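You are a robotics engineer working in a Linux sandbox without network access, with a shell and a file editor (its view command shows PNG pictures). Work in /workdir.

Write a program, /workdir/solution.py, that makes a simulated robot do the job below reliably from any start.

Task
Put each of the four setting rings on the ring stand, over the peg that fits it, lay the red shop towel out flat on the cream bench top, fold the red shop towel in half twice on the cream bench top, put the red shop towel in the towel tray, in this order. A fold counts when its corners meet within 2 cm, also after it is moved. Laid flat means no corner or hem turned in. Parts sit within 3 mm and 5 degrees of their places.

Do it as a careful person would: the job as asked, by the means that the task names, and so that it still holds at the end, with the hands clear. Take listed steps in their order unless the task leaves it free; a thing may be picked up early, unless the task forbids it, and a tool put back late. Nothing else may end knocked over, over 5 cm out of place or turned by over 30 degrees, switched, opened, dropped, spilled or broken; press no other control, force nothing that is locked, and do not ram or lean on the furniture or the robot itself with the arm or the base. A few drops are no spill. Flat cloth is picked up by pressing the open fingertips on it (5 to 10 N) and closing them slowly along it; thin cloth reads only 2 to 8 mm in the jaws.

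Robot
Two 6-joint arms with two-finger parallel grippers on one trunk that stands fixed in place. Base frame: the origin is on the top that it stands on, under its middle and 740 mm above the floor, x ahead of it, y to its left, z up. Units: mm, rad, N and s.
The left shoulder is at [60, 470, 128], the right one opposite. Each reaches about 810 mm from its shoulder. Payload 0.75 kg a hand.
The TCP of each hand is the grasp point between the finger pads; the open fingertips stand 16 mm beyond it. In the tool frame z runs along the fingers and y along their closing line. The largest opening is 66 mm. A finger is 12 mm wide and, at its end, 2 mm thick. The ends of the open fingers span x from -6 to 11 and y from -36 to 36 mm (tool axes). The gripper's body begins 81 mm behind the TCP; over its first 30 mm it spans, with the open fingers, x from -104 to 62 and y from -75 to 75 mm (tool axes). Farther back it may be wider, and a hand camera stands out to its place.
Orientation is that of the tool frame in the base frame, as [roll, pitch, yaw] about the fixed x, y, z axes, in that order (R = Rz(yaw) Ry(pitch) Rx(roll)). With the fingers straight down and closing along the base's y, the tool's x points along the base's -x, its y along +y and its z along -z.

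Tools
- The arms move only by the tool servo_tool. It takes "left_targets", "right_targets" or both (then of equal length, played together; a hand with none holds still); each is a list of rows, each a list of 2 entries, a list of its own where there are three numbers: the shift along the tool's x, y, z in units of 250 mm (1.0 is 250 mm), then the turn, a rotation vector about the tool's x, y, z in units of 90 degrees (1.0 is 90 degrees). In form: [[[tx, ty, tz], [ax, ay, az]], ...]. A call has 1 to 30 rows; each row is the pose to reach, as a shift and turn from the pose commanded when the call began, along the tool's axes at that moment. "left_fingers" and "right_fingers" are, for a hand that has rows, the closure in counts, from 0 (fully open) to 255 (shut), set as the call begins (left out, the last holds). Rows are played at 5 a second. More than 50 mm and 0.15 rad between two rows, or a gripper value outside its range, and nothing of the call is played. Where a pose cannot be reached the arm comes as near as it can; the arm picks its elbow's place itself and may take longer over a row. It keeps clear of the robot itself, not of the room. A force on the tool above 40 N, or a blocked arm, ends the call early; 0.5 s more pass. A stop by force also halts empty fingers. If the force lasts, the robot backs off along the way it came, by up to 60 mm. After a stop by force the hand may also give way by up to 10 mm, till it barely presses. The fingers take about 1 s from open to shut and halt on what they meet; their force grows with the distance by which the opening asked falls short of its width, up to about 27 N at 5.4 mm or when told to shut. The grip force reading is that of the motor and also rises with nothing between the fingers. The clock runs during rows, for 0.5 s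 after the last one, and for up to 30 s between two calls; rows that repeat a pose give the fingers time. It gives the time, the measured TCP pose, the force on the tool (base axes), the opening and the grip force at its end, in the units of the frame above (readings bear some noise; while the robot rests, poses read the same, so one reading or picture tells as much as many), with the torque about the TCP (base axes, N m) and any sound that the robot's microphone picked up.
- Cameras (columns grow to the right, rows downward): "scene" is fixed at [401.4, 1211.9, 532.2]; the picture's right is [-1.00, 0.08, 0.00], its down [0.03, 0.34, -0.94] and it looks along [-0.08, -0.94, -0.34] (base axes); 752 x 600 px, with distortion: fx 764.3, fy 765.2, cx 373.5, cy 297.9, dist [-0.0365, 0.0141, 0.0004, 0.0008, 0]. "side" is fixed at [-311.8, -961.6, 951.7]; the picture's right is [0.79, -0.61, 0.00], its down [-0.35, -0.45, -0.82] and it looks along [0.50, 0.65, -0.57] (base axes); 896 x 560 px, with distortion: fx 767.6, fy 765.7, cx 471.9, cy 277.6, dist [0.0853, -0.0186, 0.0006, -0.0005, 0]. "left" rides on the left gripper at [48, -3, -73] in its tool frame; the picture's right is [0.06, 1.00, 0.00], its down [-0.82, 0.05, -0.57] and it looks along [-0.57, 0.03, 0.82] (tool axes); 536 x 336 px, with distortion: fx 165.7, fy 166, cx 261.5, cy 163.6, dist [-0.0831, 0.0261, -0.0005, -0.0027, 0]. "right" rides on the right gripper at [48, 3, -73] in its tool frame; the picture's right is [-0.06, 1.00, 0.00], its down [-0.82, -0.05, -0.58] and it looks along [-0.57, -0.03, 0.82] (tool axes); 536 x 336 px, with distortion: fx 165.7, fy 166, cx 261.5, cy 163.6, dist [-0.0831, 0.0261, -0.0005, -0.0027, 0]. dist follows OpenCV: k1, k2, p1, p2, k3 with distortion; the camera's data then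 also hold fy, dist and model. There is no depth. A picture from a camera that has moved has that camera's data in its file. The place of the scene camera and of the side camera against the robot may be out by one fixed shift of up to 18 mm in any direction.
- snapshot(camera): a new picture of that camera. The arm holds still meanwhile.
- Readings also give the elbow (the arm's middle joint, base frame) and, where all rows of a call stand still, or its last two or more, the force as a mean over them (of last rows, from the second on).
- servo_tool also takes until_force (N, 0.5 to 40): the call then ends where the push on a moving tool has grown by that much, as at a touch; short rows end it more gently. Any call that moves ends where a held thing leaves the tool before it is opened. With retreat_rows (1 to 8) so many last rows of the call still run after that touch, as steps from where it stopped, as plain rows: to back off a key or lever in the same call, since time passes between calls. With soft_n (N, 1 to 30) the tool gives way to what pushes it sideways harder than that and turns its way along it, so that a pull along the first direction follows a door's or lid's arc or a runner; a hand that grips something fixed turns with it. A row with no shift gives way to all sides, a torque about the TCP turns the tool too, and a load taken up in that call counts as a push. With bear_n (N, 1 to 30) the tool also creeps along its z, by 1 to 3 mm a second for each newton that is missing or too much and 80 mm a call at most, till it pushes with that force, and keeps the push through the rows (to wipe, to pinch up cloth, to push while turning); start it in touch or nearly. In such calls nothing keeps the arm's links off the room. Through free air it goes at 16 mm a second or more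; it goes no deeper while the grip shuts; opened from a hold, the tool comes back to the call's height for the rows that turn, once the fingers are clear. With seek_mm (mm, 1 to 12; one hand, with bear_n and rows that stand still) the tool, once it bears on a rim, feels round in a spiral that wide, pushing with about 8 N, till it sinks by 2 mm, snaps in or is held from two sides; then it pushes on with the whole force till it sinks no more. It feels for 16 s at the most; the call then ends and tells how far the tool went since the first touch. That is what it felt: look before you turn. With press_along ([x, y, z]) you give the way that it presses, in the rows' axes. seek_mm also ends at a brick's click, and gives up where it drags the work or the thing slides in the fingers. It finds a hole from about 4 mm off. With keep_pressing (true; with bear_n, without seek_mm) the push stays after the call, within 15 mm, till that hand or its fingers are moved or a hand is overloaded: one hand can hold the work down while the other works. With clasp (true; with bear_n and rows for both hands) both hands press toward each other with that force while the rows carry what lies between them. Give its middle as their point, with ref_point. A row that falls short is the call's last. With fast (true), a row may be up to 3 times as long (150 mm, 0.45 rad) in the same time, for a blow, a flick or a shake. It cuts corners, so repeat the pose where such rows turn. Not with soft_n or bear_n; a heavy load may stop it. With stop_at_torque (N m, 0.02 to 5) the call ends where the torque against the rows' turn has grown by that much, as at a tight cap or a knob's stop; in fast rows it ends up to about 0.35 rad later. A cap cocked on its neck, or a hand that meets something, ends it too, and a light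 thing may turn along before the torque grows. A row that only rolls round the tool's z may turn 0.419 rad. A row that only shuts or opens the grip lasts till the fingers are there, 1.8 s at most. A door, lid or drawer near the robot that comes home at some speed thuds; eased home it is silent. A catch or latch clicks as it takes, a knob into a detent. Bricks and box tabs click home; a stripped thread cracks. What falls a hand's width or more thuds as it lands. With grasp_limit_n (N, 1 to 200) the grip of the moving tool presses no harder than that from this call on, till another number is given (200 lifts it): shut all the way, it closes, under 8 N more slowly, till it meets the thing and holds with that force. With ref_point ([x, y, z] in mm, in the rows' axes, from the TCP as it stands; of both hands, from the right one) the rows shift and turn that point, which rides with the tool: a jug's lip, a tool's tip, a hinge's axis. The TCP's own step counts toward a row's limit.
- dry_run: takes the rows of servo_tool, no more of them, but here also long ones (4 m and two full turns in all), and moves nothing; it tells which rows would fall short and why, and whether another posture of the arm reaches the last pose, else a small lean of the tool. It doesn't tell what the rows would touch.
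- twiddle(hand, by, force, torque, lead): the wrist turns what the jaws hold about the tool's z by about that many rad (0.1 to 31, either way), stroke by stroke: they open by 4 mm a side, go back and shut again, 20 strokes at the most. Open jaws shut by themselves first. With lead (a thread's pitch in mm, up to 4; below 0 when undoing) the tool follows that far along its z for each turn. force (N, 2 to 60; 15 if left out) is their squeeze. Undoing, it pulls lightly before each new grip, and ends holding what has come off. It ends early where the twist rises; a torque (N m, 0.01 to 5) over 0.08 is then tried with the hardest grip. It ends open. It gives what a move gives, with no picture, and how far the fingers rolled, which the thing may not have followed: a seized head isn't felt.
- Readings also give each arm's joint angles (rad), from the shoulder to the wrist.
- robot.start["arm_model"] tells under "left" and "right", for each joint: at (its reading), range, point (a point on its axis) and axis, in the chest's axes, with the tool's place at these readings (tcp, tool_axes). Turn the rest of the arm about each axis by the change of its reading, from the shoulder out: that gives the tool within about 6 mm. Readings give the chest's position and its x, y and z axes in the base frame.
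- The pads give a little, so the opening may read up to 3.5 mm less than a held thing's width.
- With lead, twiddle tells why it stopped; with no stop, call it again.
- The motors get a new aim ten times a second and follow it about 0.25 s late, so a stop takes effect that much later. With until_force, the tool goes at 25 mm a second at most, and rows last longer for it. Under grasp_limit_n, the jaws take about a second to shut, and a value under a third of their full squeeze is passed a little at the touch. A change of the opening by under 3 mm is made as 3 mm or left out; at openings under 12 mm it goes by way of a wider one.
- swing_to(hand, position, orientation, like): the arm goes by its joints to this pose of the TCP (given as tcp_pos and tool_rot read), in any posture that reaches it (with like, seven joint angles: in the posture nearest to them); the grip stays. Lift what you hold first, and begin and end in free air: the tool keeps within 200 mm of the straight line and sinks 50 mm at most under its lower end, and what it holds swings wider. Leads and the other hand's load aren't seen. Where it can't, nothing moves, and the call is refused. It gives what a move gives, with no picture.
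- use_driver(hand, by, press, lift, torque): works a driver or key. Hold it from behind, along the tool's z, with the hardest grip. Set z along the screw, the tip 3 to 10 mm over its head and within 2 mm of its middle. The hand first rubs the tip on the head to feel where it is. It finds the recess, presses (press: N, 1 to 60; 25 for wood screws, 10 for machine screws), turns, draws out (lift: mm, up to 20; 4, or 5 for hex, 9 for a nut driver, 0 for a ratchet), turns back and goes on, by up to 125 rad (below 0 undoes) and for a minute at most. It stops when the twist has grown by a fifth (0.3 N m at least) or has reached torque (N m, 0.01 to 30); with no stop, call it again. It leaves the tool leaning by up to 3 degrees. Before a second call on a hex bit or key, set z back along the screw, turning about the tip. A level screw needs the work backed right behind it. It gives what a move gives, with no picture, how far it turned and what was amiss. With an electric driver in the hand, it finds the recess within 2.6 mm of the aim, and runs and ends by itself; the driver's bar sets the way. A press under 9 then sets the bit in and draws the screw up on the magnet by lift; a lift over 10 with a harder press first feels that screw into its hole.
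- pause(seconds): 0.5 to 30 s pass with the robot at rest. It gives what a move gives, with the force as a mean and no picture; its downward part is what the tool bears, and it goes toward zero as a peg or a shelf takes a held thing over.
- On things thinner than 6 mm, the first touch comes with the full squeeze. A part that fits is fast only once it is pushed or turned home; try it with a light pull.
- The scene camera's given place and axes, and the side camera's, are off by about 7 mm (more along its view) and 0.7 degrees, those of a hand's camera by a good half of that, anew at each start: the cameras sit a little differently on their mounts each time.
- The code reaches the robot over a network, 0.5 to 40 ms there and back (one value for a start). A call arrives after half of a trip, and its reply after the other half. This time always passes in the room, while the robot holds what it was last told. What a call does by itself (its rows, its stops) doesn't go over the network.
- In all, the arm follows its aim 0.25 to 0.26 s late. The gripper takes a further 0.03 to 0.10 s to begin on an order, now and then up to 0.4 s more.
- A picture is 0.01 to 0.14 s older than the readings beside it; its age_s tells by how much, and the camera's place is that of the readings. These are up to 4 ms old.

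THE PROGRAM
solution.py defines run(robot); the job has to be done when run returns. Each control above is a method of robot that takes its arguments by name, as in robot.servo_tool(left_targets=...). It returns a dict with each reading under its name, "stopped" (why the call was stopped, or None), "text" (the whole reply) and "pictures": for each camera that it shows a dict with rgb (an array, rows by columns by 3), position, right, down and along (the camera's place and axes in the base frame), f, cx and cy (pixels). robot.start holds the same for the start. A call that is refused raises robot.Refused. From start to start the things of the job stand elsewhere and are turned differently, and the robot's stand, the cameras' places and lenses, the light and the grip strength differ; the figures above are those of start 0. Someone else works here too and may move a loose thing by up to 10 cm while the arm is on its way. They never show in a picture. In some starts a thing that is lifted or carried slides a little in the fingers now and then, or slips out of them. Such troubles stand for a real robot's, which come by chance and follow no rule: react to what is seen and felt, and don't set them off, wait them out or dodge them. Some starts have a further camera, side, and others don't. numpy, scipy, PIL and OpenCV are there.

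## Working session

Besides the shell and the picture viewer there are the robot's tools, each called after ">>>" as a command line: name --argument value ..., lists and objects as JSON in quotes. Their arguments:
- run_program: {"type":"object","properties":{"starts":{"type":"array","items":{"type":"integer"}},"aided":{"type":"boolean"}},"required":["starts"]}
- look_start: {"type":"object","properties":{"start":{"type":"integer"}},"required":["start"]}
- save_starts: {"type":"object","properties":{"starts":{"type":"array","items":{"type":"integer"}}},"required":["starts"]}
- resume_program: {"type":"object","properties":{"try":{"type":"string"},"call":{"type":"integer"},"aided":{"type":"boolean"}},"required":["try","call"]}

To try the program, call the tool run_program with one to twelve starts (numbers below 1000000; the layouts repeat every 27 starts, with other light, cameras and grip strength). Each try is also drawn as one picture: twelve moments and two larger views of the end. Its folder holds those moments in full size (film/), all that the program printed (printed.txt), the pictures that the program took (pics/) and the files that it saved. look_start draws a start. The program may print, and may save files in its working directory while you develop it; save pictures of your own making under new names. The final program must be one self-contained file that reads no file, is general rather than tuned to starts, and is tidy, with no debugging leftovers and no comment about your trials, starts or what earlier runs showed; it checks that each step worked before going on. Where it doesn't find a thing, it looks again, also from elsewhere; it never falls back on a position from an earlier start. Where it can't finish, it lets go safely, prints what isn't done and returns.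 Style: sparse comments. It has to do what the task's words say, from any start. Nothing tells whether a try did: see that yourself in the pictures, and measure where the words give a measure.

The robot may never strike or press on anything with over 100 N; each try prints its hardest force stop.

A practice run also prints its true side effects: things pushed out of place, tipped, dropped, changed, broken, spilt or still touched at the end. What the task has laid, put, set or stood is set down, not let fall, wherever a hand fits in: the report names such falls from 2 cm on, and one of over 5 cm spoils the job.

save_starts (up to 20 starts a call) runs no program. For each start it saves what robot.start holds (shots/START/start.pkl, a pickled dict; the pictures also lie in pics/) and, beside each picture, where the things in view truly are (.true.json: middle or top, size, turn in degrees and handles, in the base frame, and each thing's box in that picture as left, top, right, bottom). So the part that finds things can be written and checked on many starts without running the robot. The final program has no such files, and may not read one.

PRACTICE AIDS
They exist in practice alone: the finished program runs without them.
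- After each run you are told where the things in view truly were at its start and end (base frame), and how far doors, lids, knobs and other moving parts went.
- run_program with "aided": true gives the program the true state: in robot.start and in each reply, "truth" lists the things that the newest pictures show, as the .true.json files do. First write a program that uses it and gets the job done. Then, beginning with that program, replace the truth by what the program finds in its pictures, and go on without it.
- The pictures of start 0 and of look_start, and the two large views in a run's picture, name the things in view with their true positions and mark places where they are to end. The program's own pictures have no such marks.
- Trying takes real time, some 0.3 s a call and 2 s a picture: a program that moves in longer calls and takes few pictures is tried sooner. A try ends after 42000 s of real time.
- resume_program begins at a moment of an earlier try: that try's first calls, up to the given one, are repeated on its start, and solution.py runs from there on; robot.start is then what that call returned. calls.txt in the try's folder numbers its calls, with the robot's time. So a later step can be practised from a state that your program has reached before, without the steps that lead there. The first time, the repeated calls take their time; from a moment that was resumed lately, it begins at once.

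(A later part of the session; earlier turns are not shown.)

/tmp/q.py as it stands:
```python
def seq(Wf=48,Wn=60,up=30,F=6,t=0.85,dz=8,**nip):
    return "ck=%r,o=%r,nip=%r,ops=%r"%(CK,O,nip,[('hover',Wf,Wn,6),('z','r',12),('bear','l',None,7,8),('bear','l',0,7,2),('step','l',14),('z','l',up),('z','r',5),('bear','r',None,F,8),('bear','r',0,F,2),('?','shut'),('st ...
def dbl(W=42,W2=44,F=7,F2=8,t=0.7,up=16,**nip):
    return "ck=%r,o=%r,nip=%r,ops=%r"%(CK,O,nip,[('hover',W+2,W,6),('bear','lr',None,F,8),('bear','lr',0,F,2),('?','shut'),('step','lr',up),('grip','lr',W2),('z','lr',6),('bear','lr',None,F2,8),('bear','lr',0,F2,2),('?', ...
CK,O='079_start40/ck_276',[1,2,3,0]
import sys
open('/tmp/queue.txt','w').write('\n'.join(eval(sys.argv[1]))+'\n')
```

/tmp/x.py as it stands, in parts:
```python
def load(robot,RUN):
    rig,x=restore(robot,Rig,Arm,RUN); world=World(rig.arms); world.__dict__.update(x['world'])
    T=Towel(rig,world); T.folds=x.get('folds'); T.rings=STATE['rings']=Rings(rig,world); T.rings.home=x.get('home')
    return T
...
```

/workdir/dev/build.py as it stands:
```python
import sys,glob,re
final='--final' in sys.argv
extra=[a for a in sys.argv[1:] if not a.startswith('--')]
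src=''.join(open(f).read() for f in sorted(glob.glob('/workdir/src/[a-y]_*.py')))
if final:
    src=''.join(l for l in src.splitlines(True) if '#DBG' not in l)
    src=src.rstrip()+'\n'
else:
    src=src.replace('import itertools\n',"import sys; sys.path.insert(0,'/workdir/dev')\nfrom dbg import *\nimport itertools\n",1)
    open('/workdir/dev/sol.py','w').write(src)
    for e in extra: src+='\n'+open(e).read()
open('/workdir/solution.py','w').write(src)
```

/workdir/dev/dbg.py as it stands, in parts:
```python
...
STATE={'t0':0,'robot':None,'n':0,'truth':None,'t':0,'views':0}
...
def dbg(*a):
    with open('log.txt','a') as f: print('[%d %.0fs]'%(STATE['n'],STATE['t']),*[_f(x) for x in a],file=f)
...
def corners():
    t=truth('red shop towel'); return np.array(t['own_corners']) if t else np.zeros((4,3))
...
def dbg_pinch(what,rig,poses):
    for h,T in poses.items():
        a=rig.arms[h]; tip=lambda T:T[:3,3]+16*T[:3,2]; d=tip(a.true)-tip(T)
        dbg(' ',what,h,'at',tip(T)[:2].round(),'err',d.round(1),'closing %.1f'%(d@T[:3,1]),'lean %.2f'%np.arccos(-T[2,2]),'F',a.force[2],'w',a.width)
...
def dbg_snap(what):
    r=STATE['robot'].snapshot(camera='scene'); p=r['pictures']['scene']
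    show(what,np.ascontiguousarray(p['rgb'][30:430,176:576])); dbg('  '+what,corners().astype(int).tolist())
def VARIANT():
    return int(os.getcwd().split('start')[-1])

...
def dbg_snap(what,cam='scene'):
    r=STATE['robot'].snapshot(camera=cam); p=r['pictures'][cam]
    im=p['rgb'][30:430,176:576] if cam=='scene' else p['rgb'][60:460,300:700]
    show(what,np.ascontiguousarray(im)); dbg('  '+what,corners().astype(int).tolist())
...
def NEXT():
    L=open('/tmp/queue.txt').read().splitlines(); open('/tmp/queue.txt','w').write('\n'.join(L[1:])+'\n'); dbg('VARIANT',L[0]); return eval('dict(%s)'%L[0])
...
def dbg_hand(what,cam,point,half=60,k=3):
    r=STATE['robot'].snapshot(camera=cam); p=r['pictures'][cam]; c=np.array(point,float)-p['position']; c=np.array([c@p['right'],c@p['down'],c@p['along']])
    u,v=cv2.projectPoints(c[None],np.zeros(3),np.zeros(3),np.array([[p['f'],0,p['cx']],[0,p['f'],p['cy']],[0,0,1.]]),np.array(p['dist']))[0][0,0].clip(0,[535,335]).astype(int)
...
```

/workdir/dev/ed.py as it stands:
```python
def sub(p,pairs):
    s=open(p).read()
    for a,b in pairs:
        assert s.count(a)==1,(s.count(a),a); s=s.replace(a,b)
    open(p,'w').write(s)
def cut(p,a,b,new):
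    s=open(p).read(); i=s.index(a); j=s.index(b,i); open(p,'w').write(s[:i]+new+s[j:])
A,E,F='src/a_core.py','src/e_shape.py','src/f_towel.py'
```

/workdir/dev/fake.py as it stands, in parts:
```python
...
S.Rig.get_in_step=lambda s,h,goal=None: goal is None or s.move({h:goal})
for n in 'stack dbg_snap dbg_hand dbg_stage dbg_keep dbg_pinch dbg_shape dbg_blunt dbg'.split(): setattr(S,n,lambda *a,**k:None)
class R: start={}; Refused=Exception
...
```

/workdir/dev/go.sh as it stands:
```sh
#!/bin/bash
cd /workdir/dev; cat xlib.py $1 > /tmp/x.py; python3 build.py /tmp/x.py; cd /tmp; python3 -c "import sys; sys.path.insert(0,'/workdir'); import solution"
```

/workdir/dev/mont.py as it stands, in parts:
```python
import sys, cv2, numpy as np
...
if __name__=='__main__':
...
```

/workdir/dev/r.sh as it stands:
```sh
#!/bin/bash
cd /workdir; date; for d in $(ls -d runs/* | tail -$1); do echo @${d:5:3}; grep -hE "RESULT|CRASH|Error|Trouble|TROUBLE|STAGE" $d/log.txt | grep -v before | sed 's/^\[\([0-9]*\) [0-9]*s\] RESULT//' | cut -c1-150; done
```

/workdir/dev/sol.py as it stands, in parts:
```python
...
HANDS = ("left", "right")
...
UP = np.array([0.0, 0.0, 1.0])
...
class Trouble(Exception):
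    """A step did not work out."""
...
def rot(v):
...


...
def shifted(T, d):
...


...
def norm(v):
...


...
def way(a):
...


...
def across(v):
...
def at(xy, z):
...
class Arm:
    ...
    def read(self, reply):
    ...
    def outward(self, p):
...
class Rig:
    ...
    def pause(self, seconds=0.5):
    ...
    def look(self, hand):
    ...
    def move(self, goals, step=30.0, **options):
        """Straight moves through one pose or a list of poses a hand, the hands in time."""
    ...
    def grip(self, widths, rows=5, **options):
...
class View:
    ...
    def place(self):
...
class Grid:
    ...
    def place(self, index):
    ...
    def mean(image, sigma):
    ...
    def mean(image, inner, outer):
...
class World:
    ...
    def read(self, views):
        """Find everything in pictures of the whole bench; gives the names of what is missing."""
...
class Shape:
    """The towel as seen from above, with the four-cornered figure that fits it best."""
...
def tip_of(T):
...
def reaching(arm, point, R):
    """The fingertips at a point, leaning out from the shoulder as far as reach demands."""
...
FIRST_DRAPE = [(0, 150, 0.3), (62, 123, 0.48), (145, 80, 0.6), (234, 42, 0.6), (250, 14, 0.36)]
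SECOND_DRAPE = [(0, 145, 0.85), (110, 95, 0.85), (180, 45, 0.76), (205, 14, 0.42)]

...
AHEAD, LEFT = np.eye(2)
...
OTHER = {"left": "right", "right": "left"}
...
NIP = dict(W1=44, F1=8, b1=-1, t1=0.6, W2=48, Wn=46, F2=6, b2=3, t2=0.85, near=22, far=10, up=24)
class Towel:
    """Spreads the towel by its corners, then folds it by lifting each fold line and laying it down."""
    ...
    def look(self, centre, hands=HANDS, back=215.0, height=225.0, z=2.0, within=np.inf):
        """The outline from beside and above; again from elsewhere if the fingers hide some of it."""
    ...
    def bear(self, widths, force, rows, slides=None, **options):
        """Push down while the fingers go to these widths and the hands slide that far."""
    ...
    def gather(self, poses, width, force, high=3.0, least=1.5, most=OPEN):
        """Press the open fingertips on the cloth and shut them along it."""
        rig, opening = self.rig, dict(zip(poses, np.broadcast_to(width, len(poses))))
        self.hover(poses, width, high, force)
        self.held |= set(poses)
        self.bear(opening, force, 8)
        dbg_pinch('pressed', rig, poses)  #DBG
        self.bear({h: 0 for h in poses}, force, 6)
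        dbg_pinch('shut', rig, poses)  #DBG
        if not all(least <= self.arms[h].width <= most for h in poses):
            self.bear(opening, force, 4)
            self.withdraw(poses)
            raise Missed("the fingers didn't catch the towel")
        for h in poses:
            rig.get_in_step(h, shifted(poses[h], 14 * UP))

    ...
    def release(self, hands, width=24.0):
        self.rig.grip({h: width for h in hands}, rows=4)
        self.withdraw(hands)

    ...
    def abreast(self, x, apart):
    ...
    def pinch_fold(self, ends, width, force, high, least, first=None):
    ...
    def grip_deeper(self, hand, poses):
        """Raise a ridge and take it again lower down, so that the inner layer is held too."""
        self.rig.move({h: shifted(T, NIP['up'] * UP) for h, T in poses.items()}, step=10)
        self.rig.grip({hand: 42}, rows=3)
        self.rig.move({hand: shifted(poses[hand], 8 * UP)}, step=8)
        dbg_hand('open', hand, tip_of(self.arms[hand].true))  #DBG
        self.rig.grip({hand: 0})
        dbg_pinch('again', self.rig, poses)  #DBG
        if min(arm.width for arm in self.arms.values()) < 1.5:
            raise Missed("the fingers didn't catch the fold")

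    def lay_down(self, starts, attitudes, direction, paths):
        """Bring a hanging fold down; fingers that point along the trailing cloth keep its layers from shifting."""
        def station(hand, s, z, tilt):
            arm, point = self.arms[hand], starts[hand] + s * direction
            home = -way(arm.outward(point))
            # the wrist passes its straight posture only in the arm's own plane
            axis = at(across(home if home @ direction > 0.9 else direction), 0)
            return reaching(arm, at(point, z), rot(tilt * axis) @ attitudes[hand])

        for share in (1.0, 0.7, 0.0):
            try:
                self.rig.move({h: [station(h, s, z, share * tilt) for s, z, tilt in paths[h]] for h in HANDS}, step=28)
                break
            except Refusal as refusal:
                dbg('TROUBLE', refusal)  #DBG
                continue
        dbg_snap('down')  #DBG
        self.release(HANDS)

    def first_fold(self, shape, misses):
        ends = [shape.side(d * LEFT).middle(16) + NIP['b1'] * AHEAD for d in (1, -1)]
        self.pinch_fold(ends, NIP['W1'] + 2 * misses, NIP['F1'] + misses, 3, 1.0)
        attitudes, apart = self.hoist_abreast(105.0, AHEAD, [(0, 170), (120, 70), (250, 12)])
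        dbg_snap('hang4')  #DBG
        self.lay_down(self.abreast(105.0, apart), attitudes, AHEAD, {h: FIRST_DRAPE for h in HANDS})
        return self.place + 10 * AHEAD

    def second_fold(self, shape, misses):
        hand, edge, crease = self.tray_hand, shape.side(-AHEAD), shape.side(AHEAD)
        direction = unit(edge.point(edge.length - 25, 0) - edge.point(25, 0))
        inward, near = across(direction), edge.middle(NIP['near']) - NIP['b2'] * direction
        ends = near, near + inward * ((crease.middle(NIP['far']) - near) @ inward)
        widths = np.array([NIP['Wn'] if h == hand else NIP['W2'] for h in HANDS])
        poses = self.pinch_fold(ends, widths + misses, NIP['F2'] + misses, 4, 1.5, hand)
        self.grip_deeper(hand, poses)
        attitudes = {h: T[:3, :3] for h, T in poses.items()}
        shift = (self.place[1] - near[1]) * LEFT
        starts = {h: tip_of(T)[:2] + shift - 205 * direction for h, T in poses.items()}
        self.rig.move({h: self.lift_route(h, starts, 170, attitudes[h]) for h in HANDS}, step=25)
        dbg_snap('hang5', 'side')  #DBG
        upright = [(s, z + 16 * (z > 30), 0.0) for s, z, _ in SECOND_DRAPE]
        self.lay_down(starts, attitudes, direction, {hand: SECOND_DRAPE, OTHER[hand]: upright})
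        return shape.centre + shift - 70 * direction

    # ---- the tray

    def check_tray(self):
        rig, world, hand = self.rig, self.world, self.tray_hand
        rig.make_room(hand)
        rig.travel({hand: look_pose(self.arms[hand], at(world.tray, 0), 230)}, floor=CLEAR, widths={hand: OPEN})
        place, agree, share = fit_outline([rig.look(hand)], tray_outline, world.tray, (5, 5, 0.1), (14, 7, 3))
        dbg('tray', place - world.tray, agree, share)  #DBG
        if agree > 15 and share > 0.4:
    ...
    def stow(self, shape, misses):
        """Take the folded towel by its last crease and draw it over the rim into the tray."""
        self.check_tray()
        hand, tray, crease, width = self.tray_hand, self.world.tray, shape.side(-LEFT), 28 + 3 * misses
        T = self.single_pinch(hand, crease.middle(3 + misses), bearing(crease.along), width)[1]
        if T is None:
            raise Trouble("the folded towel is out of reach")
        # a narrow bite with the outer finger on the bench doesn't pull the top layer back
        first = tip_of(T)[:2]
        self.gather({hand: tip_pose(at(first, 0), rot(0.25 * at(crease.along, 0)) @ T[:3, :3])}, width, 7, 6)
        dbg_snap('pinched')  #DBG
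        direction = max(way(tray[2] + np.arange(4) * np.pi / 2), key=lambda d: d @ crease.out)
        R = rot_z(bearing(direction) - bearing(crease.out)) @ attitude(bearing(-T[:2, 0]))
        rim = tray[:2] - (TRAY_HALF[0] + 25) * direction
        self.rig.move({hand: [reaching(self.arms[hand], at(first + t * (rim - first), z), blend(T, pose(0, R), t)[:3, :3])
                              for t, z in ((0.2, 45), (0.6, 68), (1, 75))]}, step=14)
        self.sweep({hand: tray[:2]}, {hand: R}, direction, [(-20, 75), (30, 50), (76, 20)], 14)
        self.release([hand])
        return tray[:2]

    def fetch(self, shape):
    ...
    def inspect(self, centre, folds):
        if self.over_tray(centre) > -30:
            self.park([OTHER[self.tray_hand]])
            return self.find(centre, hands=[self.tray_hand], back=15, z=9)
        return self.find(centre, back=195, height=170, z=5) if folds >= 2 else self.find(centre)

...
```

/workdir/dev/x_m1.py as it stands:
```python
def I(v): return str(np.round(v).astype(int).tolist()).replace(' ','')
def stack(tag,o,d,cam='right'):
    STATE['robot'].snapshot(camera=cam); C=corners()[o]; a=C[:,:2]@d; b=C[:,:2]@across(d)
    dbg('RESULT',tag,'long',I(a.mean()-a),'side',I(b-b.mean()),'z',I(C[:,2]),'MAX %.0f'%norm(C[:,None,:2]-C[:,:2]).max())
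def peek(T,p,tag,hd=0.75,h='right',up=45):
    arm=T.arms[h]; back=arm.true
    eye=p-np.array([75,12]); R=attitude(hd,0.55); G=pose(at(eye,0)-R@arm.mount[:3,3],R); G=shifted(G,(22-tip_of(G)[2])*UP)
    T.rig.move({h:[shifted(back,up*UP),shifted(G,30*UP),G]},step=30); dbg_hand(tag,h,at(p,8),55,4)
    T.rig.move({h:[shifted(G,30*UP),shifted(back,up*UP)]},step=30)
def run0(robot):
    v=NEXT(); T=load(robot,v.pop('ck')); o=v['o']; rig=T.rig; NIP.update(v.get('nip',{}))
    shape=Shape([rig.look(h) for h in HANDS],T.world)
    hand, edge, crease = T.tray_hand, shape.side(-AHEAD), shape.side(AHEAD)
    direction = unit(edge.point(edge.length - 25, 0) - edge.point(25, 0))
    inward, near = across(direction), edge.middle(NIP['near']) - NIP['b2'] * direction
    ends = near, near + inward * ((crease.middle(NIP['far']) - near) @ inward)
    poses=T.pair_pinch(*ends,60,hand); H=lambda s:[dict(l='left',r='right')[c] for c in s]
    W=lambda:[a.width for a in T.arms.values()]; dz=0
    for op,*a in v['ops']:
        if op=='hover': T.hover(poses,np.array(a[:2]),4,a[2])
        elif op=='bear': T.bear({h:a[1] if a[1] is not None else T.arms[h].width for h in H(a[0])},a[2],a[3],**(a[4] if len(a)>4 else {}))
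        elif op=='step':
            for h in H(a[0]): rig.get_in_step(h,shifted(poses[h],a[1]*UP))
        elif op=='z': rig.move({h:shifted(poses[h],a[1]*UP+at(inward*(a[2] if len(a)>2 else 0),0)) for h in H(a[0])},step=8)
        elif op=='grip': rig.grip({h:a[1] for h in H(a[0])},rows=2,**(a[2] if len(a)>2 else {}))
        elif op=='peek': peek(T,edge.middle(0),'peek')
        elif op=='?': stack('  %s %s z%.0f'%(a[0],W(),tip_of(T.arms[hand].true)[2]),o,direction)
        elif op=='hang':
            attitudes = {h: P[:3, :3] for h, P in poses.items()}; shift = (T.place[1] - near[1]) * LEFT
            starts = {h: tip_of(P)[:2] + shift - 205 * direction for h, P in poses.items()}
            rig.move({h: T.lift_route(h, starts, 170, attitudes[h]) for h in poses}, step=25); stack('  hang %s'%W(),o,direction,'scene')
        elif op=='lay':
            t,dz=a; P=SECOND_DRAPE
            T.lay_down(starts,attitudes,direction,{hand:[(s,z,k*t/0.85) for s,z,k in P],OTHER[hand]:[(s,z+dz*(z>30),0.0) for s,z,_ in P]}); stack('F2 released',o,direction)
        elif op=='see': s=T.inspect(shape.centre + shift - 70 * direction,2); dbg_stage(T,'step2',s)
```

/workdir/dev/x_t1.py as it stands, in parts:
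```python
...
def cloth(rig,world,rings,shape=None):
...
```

View /tmp/m.png

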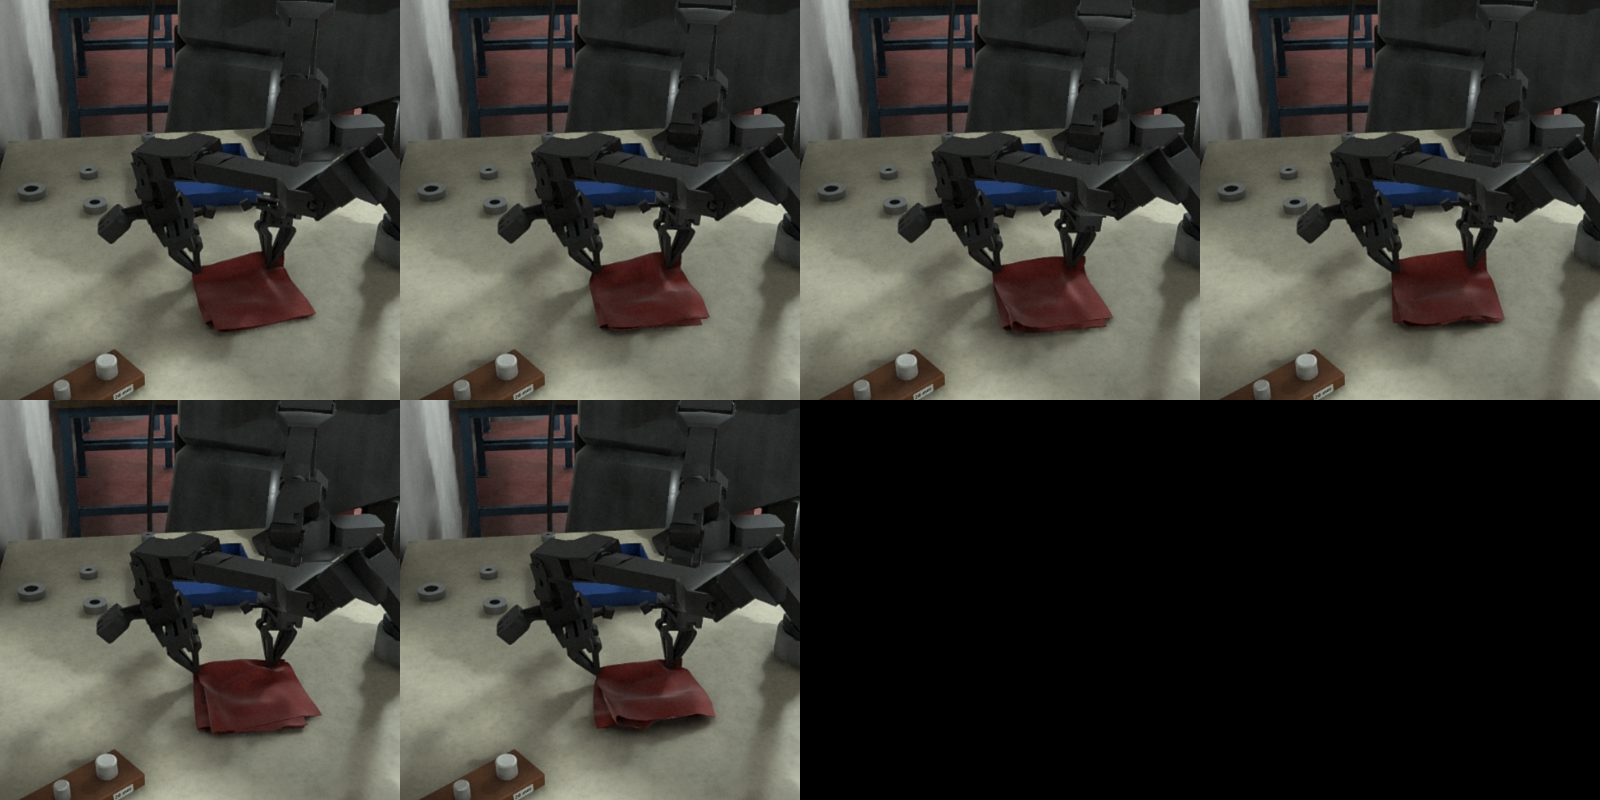

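```bash
cd /workdir && for r in 109 112 113 114 115; do grep -hE "hang5|RESULT w" runs/${r}_*/log.txt | cut -c1-120; done; cat dev/x_f1.py dev/x_f3.py dev/x_f5.py | head -70; grep -n "def " dev/xlib_old.py
```

```text
[297 435s] RESULT w [3.3, 3.3]
[298 435s]   hang5 [[217, 292, 60], [241, 238, 37], [216, 256, 32], [221, 287, 56]]
[294 436s] RESULT w [3.3, 3.3]
[295 436s]   hang5 [[206, 278, 62], [220, 253, 53], [212, 256, 44], [211, 276, 53]]
[294 433s] RESULT w [3.6, 4.5]
[295 433s]   hang5 [[206, 284, 57], [222, 268, 49], [218, 274, 41], [217, 278, 47]]
[294 432s] RESULT w [3.3, 3.6]
[295 432s]   hang5 [[213, 284, 54], [241, 241, 34], [216, 246, 29], [216, 268, 41]]
[294 437s] RESULT w [3.3, 3.6]
[295 437s]   hang5 [[218, 258, 48], [206, 240, 60], [219, 230, 36], [220, 257, 39]]
def run(robot):
    rig,_=resume(robot,'013_start10/ck_181'); A=rig.arms
    snap('side'); C=tw()[:,:2]+[-1.5,1]; INNER=17; BACK=0.65
    src={'left':C[3],'right':C[0]}; dst={'left':C[2],'right':C[1]}; u=np.array([1.0,0]); side={'left':np.array([0,-1.0]),'right':np.array([0,1.0])}
    S={h:(src[h]+side[h]*9,u,INNER,10) for h in HANDS}
    M,H=pinch3(rig,S); pics(rig,'a'); tw()
    for h in HANDS: rig.get_in_step(h,tip_pose(A[h],at(M[h]+u*4,15),H[h]))
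    def arc(ts):
        G={h:[] for h in HANDS}
        for t in ts:
            for h in HANDS:
                a,b=M[h],dst[h]+side[h]*9-u*(INNER+3); r=norm(b-a)/2
                G[h].append(tip_lean(A[h],at(a+(b-a)*(1-np.cos(np.pi*t))/2,6+0.78*r*np.sin(np.pi*t)),H[h],BACK*min(1,max(0,2*t-0.5)),np.pi))
        return G
    rig.move(arc([0.15,0.26,0.37,0.48,0.6]),step=20); snap('scene'); C=tw()[:,:2]+[-1.5,1]; dst={'left':C[2],'right':C[1]}; pics(rig,'b')
    rig.move(arc([0.7,0.8,0.9,0.95]),step=16); rig.move(arc([1.0]),step=6); snap('scene'); meet(); checkpoint(rig)
    rig.grip({h:16 for h in HANDS}); snap('side'); meet(); rig.move({h:[shifted(A[h].true,[25,0,8]),shifted(A[h].true,[40,0,50])] for h in HANDS},step=10); pics(rig,'c')
    rig.travel({h:A[h].rest for h in HANDS},floor=CLEAR); snap('scene'); meet(); checkpoint(rig)
def run(robot):
    rig,_=resume(robot,'024_start10/ck_218'); A=rig.arms; off=np.array([-1.5,1])
    C=meet()[:,:2]+off
    def side_look(h,p,hd,name):
        T=tip_lean(A[h],at(p-way(hd)*25,22),hd,0.5,hd); rig.travel({h:T},floor=70,widths={h:66}); v=rig.look(h); show(name,cv2.resize(v.rgb[40:200,161:361],None,fx=3,fy=3,interpolation=cv2.INTER_CUBIC))
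    rig.travel({'left':A['left'].rest},floor=CLEAR)
    h='right'; side_look(h,C[0],np.pi/2,'r0')
    P=lambda d,z: tip_pose(A[h],at(C[0]+d,z),np.pi/2)
    rig.travel({h:P([-30,5],30)},floor=70,widths={h:0}); rig.creep(h,[P([-30,5],z) for z in (15,8,5)]); meet()
    for d in (-10,0,10,20):
        rig.creep(h,[P([d,5],5)]); snap('scene'); meet()
    rig.move({h:P([20,5],50)},step=10); snap('scene'); C=meet()[:,:2]+off; side_look(h,C[0],np.pi/2,'r1')
    rig.travel({h:A[h].rest},floor=CLEAR)
    h='left'; side_look(h,C[3],-np.pi/2,'l0')
    for k in range(2):
        T=tip_pose(A[h],at(C[3]+[0,-3],0),-np.pi/2)
        rig.travel({h:shifted(T,[-8,0,35])},floor=60,widths={h:0}); rig.creep(h,[shifted(T,d) for d in ([-8,0,20],[-3,0,10],[0,0,5])]); rig.press(h,5); snap('scene'); meet()
        rig.move({h:shifted(A[h].true,[0,0,40])},step=10); rig.get_in_step(h); snap('scene'); C=meet()[:,:2]+off
    side_look(h,C[3],-np.pi/2,'l1')
def run(robot):
    rig,_=resume(robot,'029_start10/ck_209'); A=rig.arms; off=np.array([-1.5,1])
    h='right'; a=A[h]
    for k,(f,inset,W,force) in enumerate([(0.5,14,44,7),(0.25,14,44,12),(0.75,14,60,12),(0.38,45,50,12),(0.62,75,50,12),(0.5,75,66,16),(0.2,14,60,7),(0.8,14,44,16)]):
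        snap('scene'); C0=np.array(towel()['own_corners'])[:,:2]+off
        e0,e1=(C0[0]+C0[1])/2,(C0[2]+C0[3])/2; u=unit(e1-e0)
        p=e0+(e1-e0)*f-across(u)*inset; hd=bearing(across(u)); T=tip_pose(a,at(p,0),hd)
        if not a.reaches(pose(T[:3,3],attitude(hd))): h='left'; rig.make_room(h); a=A[h]; T=tip_pose(a,at(p,0),hd)
        rig.travel({h:shifted(T,[0,0,30])},floor=60,widths={h:W}); rig.move({h:shifted(T,[0,0,8])},step=8)
        rig.grip({h:W},rows=5,bear_n=force); F=a.force[2]
        rig.grip({h:0},rows=7,bear_n=force); w=a.width
        v=rig.look(h); show('g%d'%k,cv2.resize(v.rgb[40:200,161:361],None,fx=3,fy=3,interpolation=cv2.INTER_CUBIC))
        C1=np.array(towel()['own_corners'])[:,:2]+off; top=towel()['top_z']
        rig.grip({h:W},rows=4)
        try: rig.get_in_step(h,shifted(T,[0,0,40]))
        except Trouble as t: dbg(t)
        snap('scene'); C2=np.array(towel()['own_corners'])[:,:2]+off
        dbg(h,(f,inset,W,force),'F',F,'w',w,'du held',(C1-C0)@u,'top',top,'after',(C2-C0)@u,towel()['top_z'],towel()['lies_open'])
    snap('side')
1:def tell(rig,h,what):
4:def tw():
6:def pinch0(rig,h,p,heading,opening=40,depth=12,lean=0.0,toward=None,limit=None):
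12:def pinch(rig,h,p,heading,opening=40,force=7,lean=0.0,toward=None,text=False,**kw):
21:def near_heading(a,p,hd): return a.outward(p)+wrap(2*(hd-a.outward(p)))/2
22:def topview(rig,h,c,name,z=300):
34:def lean_for(a,p,heading,least=0.0):
39:def pinch2(rig,P,heading,opening=40,force=7):
46:def rest_pose(a): return pose(a.shoulder*[1,1,0]+[260,0,280],attitude(0.0))
47:def two(rig,way_,head,**kw):
52:def close_up(rig,h,p,heading,name,dist=60,lean=0.0):
57:def resume(robot,path):
61:def tip_pose(a,p,heading,roll=0.0):
66:def pinch3(rig,S,force=7,tilt=0.05):
78:def pics(rig,name,hands=HANDS):
80:def tip_lean(a,p,heading,lean,toward):
84:def meet():
86:def pat(rig,h,p,heading,force=5,width=0):
91:def gather(rig,S,W=42,force=7):
101:def meet4():
103:def drape(length,travel,low=12,n=9):
105:def overhead(rig,h,c,name,z=190):
108:def tipR(a,p,R0,toward=None):
113:def gather2(rig,P,R,W=44,force=8):
123:def fold2(rig,C,W=50,force=10):
```

```bash
cd /workdir && python3 - <<'EOF'
s=open('dev/x_m1.py').read()
s=s.replace("        elif op=='lay':","""        elif op=='rise':
            attitudes = {h: P[:3, :3] for h, P in poses.items()}; shift = (T.place[1] - near[1]) * LEFT
            pts={h:tip_of(P)[:2]+(a[1]*inward if h!=hand else 0) for h,P in poses.items()}
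            starts = {h: p + shift - 205 * direction for h, p in pts.items()}; Z=lambda h,z:z+(a[0] if h!=hand else 0)
            rig.move({h:[reaching(T.arms[h],at(p,Z(h,z)),attitudes[h]) for z in (40,100,165)] for h,p in pts.items()},step=16); rig.pause(0.7); stack('  up %s'%W(),o,direction,'scene'); dbg_snap('up'); dbg_hand('upc','right',corners().mean(0),80,3)
            rig.move({h:reaching(T.arms[h],at(p,Z(h,165)),attitudes[h]) for h,p in starts.items()},step=25); rig.pause(0.7); stack('  hang %s'%W(),o,direction,'scene'); dbg_snap('hang')
            dbg('RESULT   hands',[I(tip_of(x.true)) for x in T.arms.values()],I(corners().mean(0)))
        elif op=='lay':""")
open('dev/x_m1.py','w').write(s)
s=open('/tmp/q.py').read()
s=s.replace("CK,O=","""def one(W=46,F=7,t=0.7,dz=0,pull=0,re=None,**nip):
    return "ck=%r,o=%r,nip=%r,ops=%r"%(CK,O,nip,[('hover',W+2,W,6),('bear','lr',None,F,8),('bear','lr',0,F,2),('?','shut'),('step','lr',14)]+([('z','lr',re[0]),('grip','r',re[1]),('z','r',re[2]),('grip','r',0),('?','again')] if re else [])+[('rise',dz,pull),('lay',t,dz)])
CK,O=""")
open('/tmp/q.py','w').write(s)
EOF
python3 /tmp/q.py "[one(near=22,b2=2,re=(24,42,8),dz=16,t=0.85),one(near=22,b2=2,re=(24,30,10),dz=14,t=0.7,pull=5)]"; bash dev/go.sh x_m1.py; python3 dev/fake.py | sed 's/.*->//'
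```

```text
 {'stretch': 586.32, 'spin': 1.99, 'pitch': 0.14, 'gap': 11.79, 'room': 27.11, 'low': 23.24, 'limit': 0.22, 'roll': 0.31} ok move[[366.0, 37.0, 211.0], [237.0, 32.0, 195.0]]
 {'stretch': 588.13, 'spin': 1.97, 'pitch': 0.37, 'gap': 16.02, 'room': 31.88, 'low': 28.52, 'limit': 0.22, 'roll': 0.31} ok 
```

>>> resume_program --try "079_start40" --call 276 --aided true

```text
start 40: the program ran to its end; ended at 448 s after 30 calls; force stops 0; side effects: none; picture: runs/126_start40/film.png
truly, at the start (base frame, mm): ring stand middle [579.0, 304.0, 21.0], turned -146.0 degrees; tiny setting ring middle [404.0, -546.0, 8.0], turned -106.0 degrees; small setting ring middle [540.0, -369.0, 8.0], turned -37.0 degrees; middle setting ring middle [526.0, -223.0, 8.0], turned -151.0 degrees; large setting ring middle [652.0, -296.0, 8.0], turned -109.0 degrees; red shop towel middle [265.0, 337.0, 17.0], its own corners [[238.0, 333.0, 1.0], [201.0, 272.0, 7.0], [188.0, 291.0, 29.0], [381.0, 425.0, 1.0]], 24% lying open; cream bench top top [335.0, 30.0, 0.0], turned -90.0 degrees; towel tray top [320.0, -320.0, 4.0], turned -90.0 degrees; towel tray middle [320.0, -320.0, 15.0], turned -90.0 degrees
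truly, at the end (base frame, mm): ring stand middle [579.0, 304.0, 21.0], turned -146.0 degrees; tiny setting ring middle [404.0, -546.0, 8.0], turned -106.0 degrees; small setting ring middle [540.0, -369.0, 8.0], turned -37.0 degrees; middle setting ring middle [526.0, -223.0, 8.0], turned -151.0 degrees; large setting ring middle [652.0, -296.0, 8.0], turned -109.0 degrees; red shop towel middle [292.0, 89.0, 5.0], its own corners [[208.0, 161.0, 5.0], [225.0, 158.0, 1.0], [220.0, 162.0, 3.0], [219.0, 166.0, 6.0]], 27% lying open; cream bench top top [335.0, 30.0, 0.0], turned -90.0 degrees; towel tray top [320.0, -320.0, 4.0], turned -90.0 degrees; towel tray middle [320.0, -320.0, 15.0], turned -90.0 degrees
```

>>> resume_program --try "079_start40" --call 276 --aided true

```text
start 40: the program ran to its end; ended at 451 s after 30 calls; force stops 0; side effects: none; picture: runs/127_start40/film.png
truly, at the start (base frame, mm): ring stand middle [579.0, 304.0, 21.0], turned -146.0 degrees; tiny setting ring middle [404.0, -546.0, 8.0], turned -106.0 degrees; small setting ring middle [540.0, -369.0, 8.0], turned -37.0 degrees; middle setting ring middle [526.0, -223.0, 8.0], turned -151.0 degrees; large setting ring middle [652.0, -296.0, 8.0], turned -109.0 degrees; red shop towel middle [265.0, 337.0, 17.0], its own corners [[238.0, 333.0, 1.0], [201.0, 272.0, 7.0], [188.0, 291.0, 29.0], [381.0, 425.0, 1.0]], 24% lying open; cream bench top top [335.0, 30.0, 0.0], turned -90.0 degrees; towel tray top [320.0, -320.0, 4.0], turned -90.0 degrees; towel tray middle [320.0, -320.0, 15.0], turned -90.0 degrees
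truly, at the end (base frame, mm): ring stand middle [579.0, 304.0, 21.0], turned -146.0 degrees; tiny setting ring middle [404.0, -546.0, 8.0], turned -106.0 degrees; small setting ring middle [540.0, -369.0, 8.0], turned -37.0 degrees; middle setting ring middle [526.0, -223.0, 8.0], turned -151.0 degrees; large setting ring middle [652.0, -296.0, 8.0], turned -109.0 degrees; red shop towel middle [292.0, 88.0, 4.0], its own corners [[211.0, 161.0, 7.0], [223.0, 156.0, 1.0], [218.0, 161.0, 3.0], [215.0, 163.0, 5.0]], 27% lying open; cream bench top top [335.0, 30.0, 0.0], turned -90.0 degrees; towel tray top [320.0, -320.0, 4.0], turned -90.0 degrees; towel tray middle [320.0, -320.0, 15.0], turned -90.0 degrees
```

```bash
cd /workdir && bash dev/r.sh 2; python3 dev/mont.py /tmp/m.png 4 440 $(ls runs/12[67]_*/0*.png | grep -v shape)
```

```text
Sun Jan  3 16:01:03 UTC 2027
@126
   shut [3.6, 5.7] z3 long [-138,-141,139,140] side [-8,-2,6,3] z [1,1,1,3] MAX 281
   again [3.3, 3.9] z9 long [-123,-125,124,124] side [-5,0,4,2] z [1,1,1,3] MAX 249
   up [3.3, 3.9] long [-4,-2,-1,7] side [1,-1,2,-2] z [36,33,32,36] MAX 11
   hang [3.3, 3.9] long [-16,-8,3,20] side [9,-4,2,-6] z [29,30,29,42] MAX 39
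   hands ['[361,239,180]', '[237,238,160]'] [232,254,32]
 F2 released long [-4,0,4,-1] side [7,2,1,-10] z [1,3,6,5] MAX 17
@127
   shut [3.6, 4.2] z3 long [-140,-141,140,140] side [-5,0,4,2] z [1,1,1,3] MAX 281
   again [3.6, 4.2] z8 long [-124,-126,125,126] side [-5,0,3,1] z [1,1,1,3] MAX 252
   up [3.6, 4.2] long [-6,-3,-3,11] side [1,-3,2,1] z [34,34,34,35] MAX 17
   hang [3.6, 4.2] long [-15,-8,6,16] side [13,-1,-2,-9] z [30,29,39,48] MAX 38
   hands ['[365,238,178]', '[240,238,161]'] [228,258,37]
 F2 released long [-4,1,3,1] side [6,1,-2,-6] z [1,3,5,7] MAX 13
```

View /tmp/m.png

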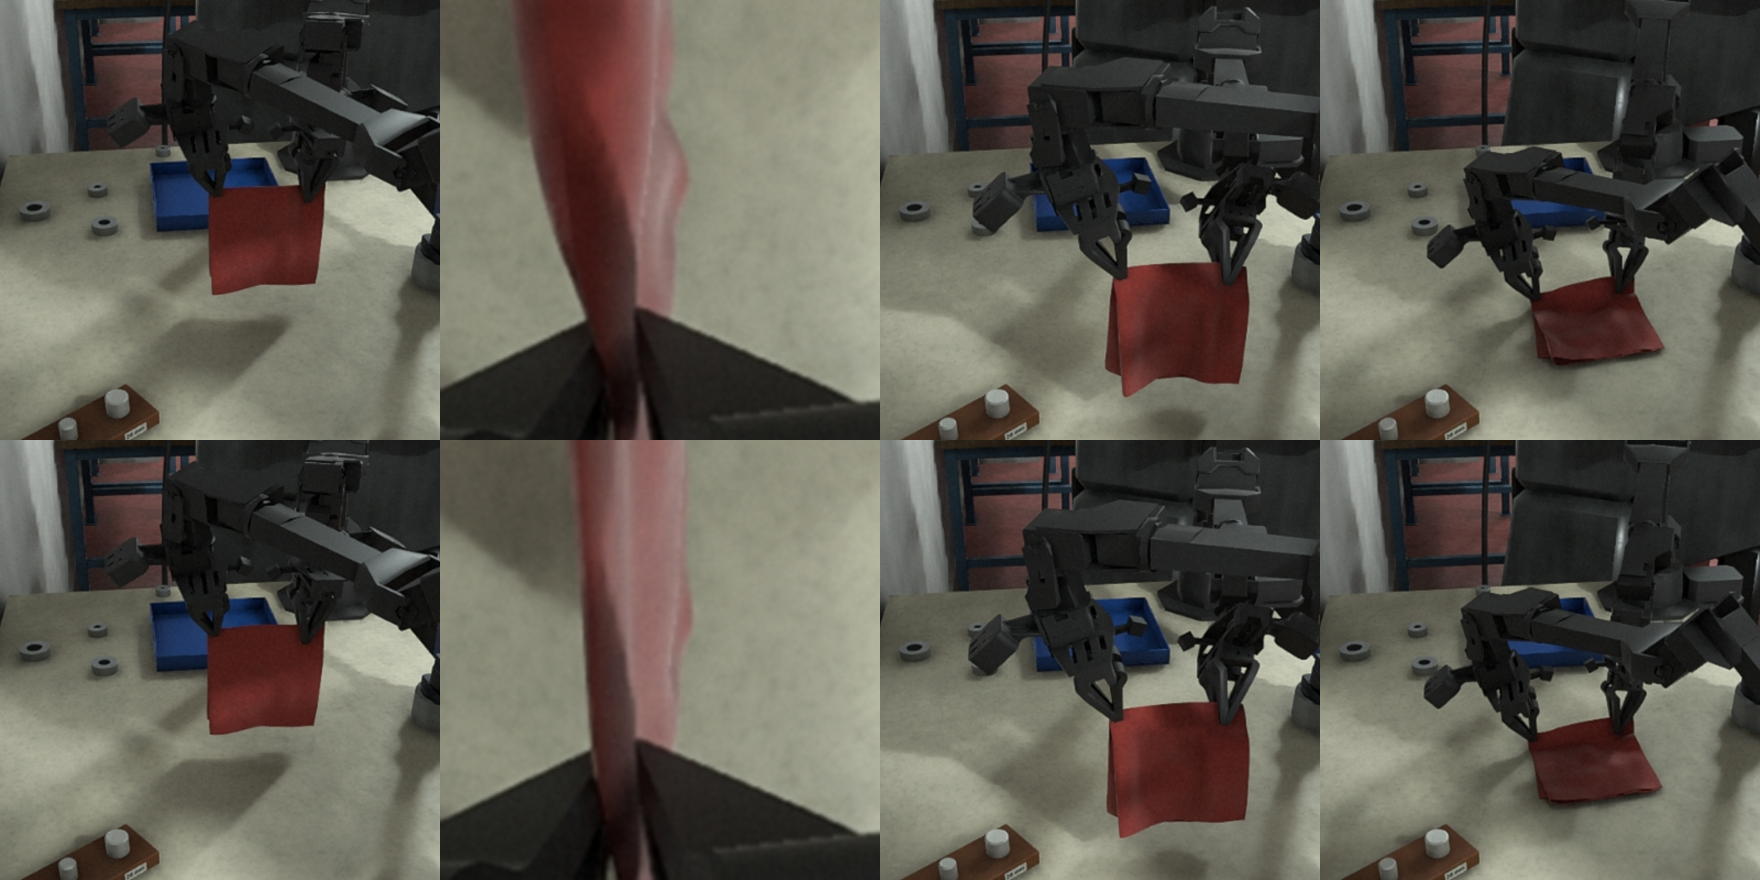

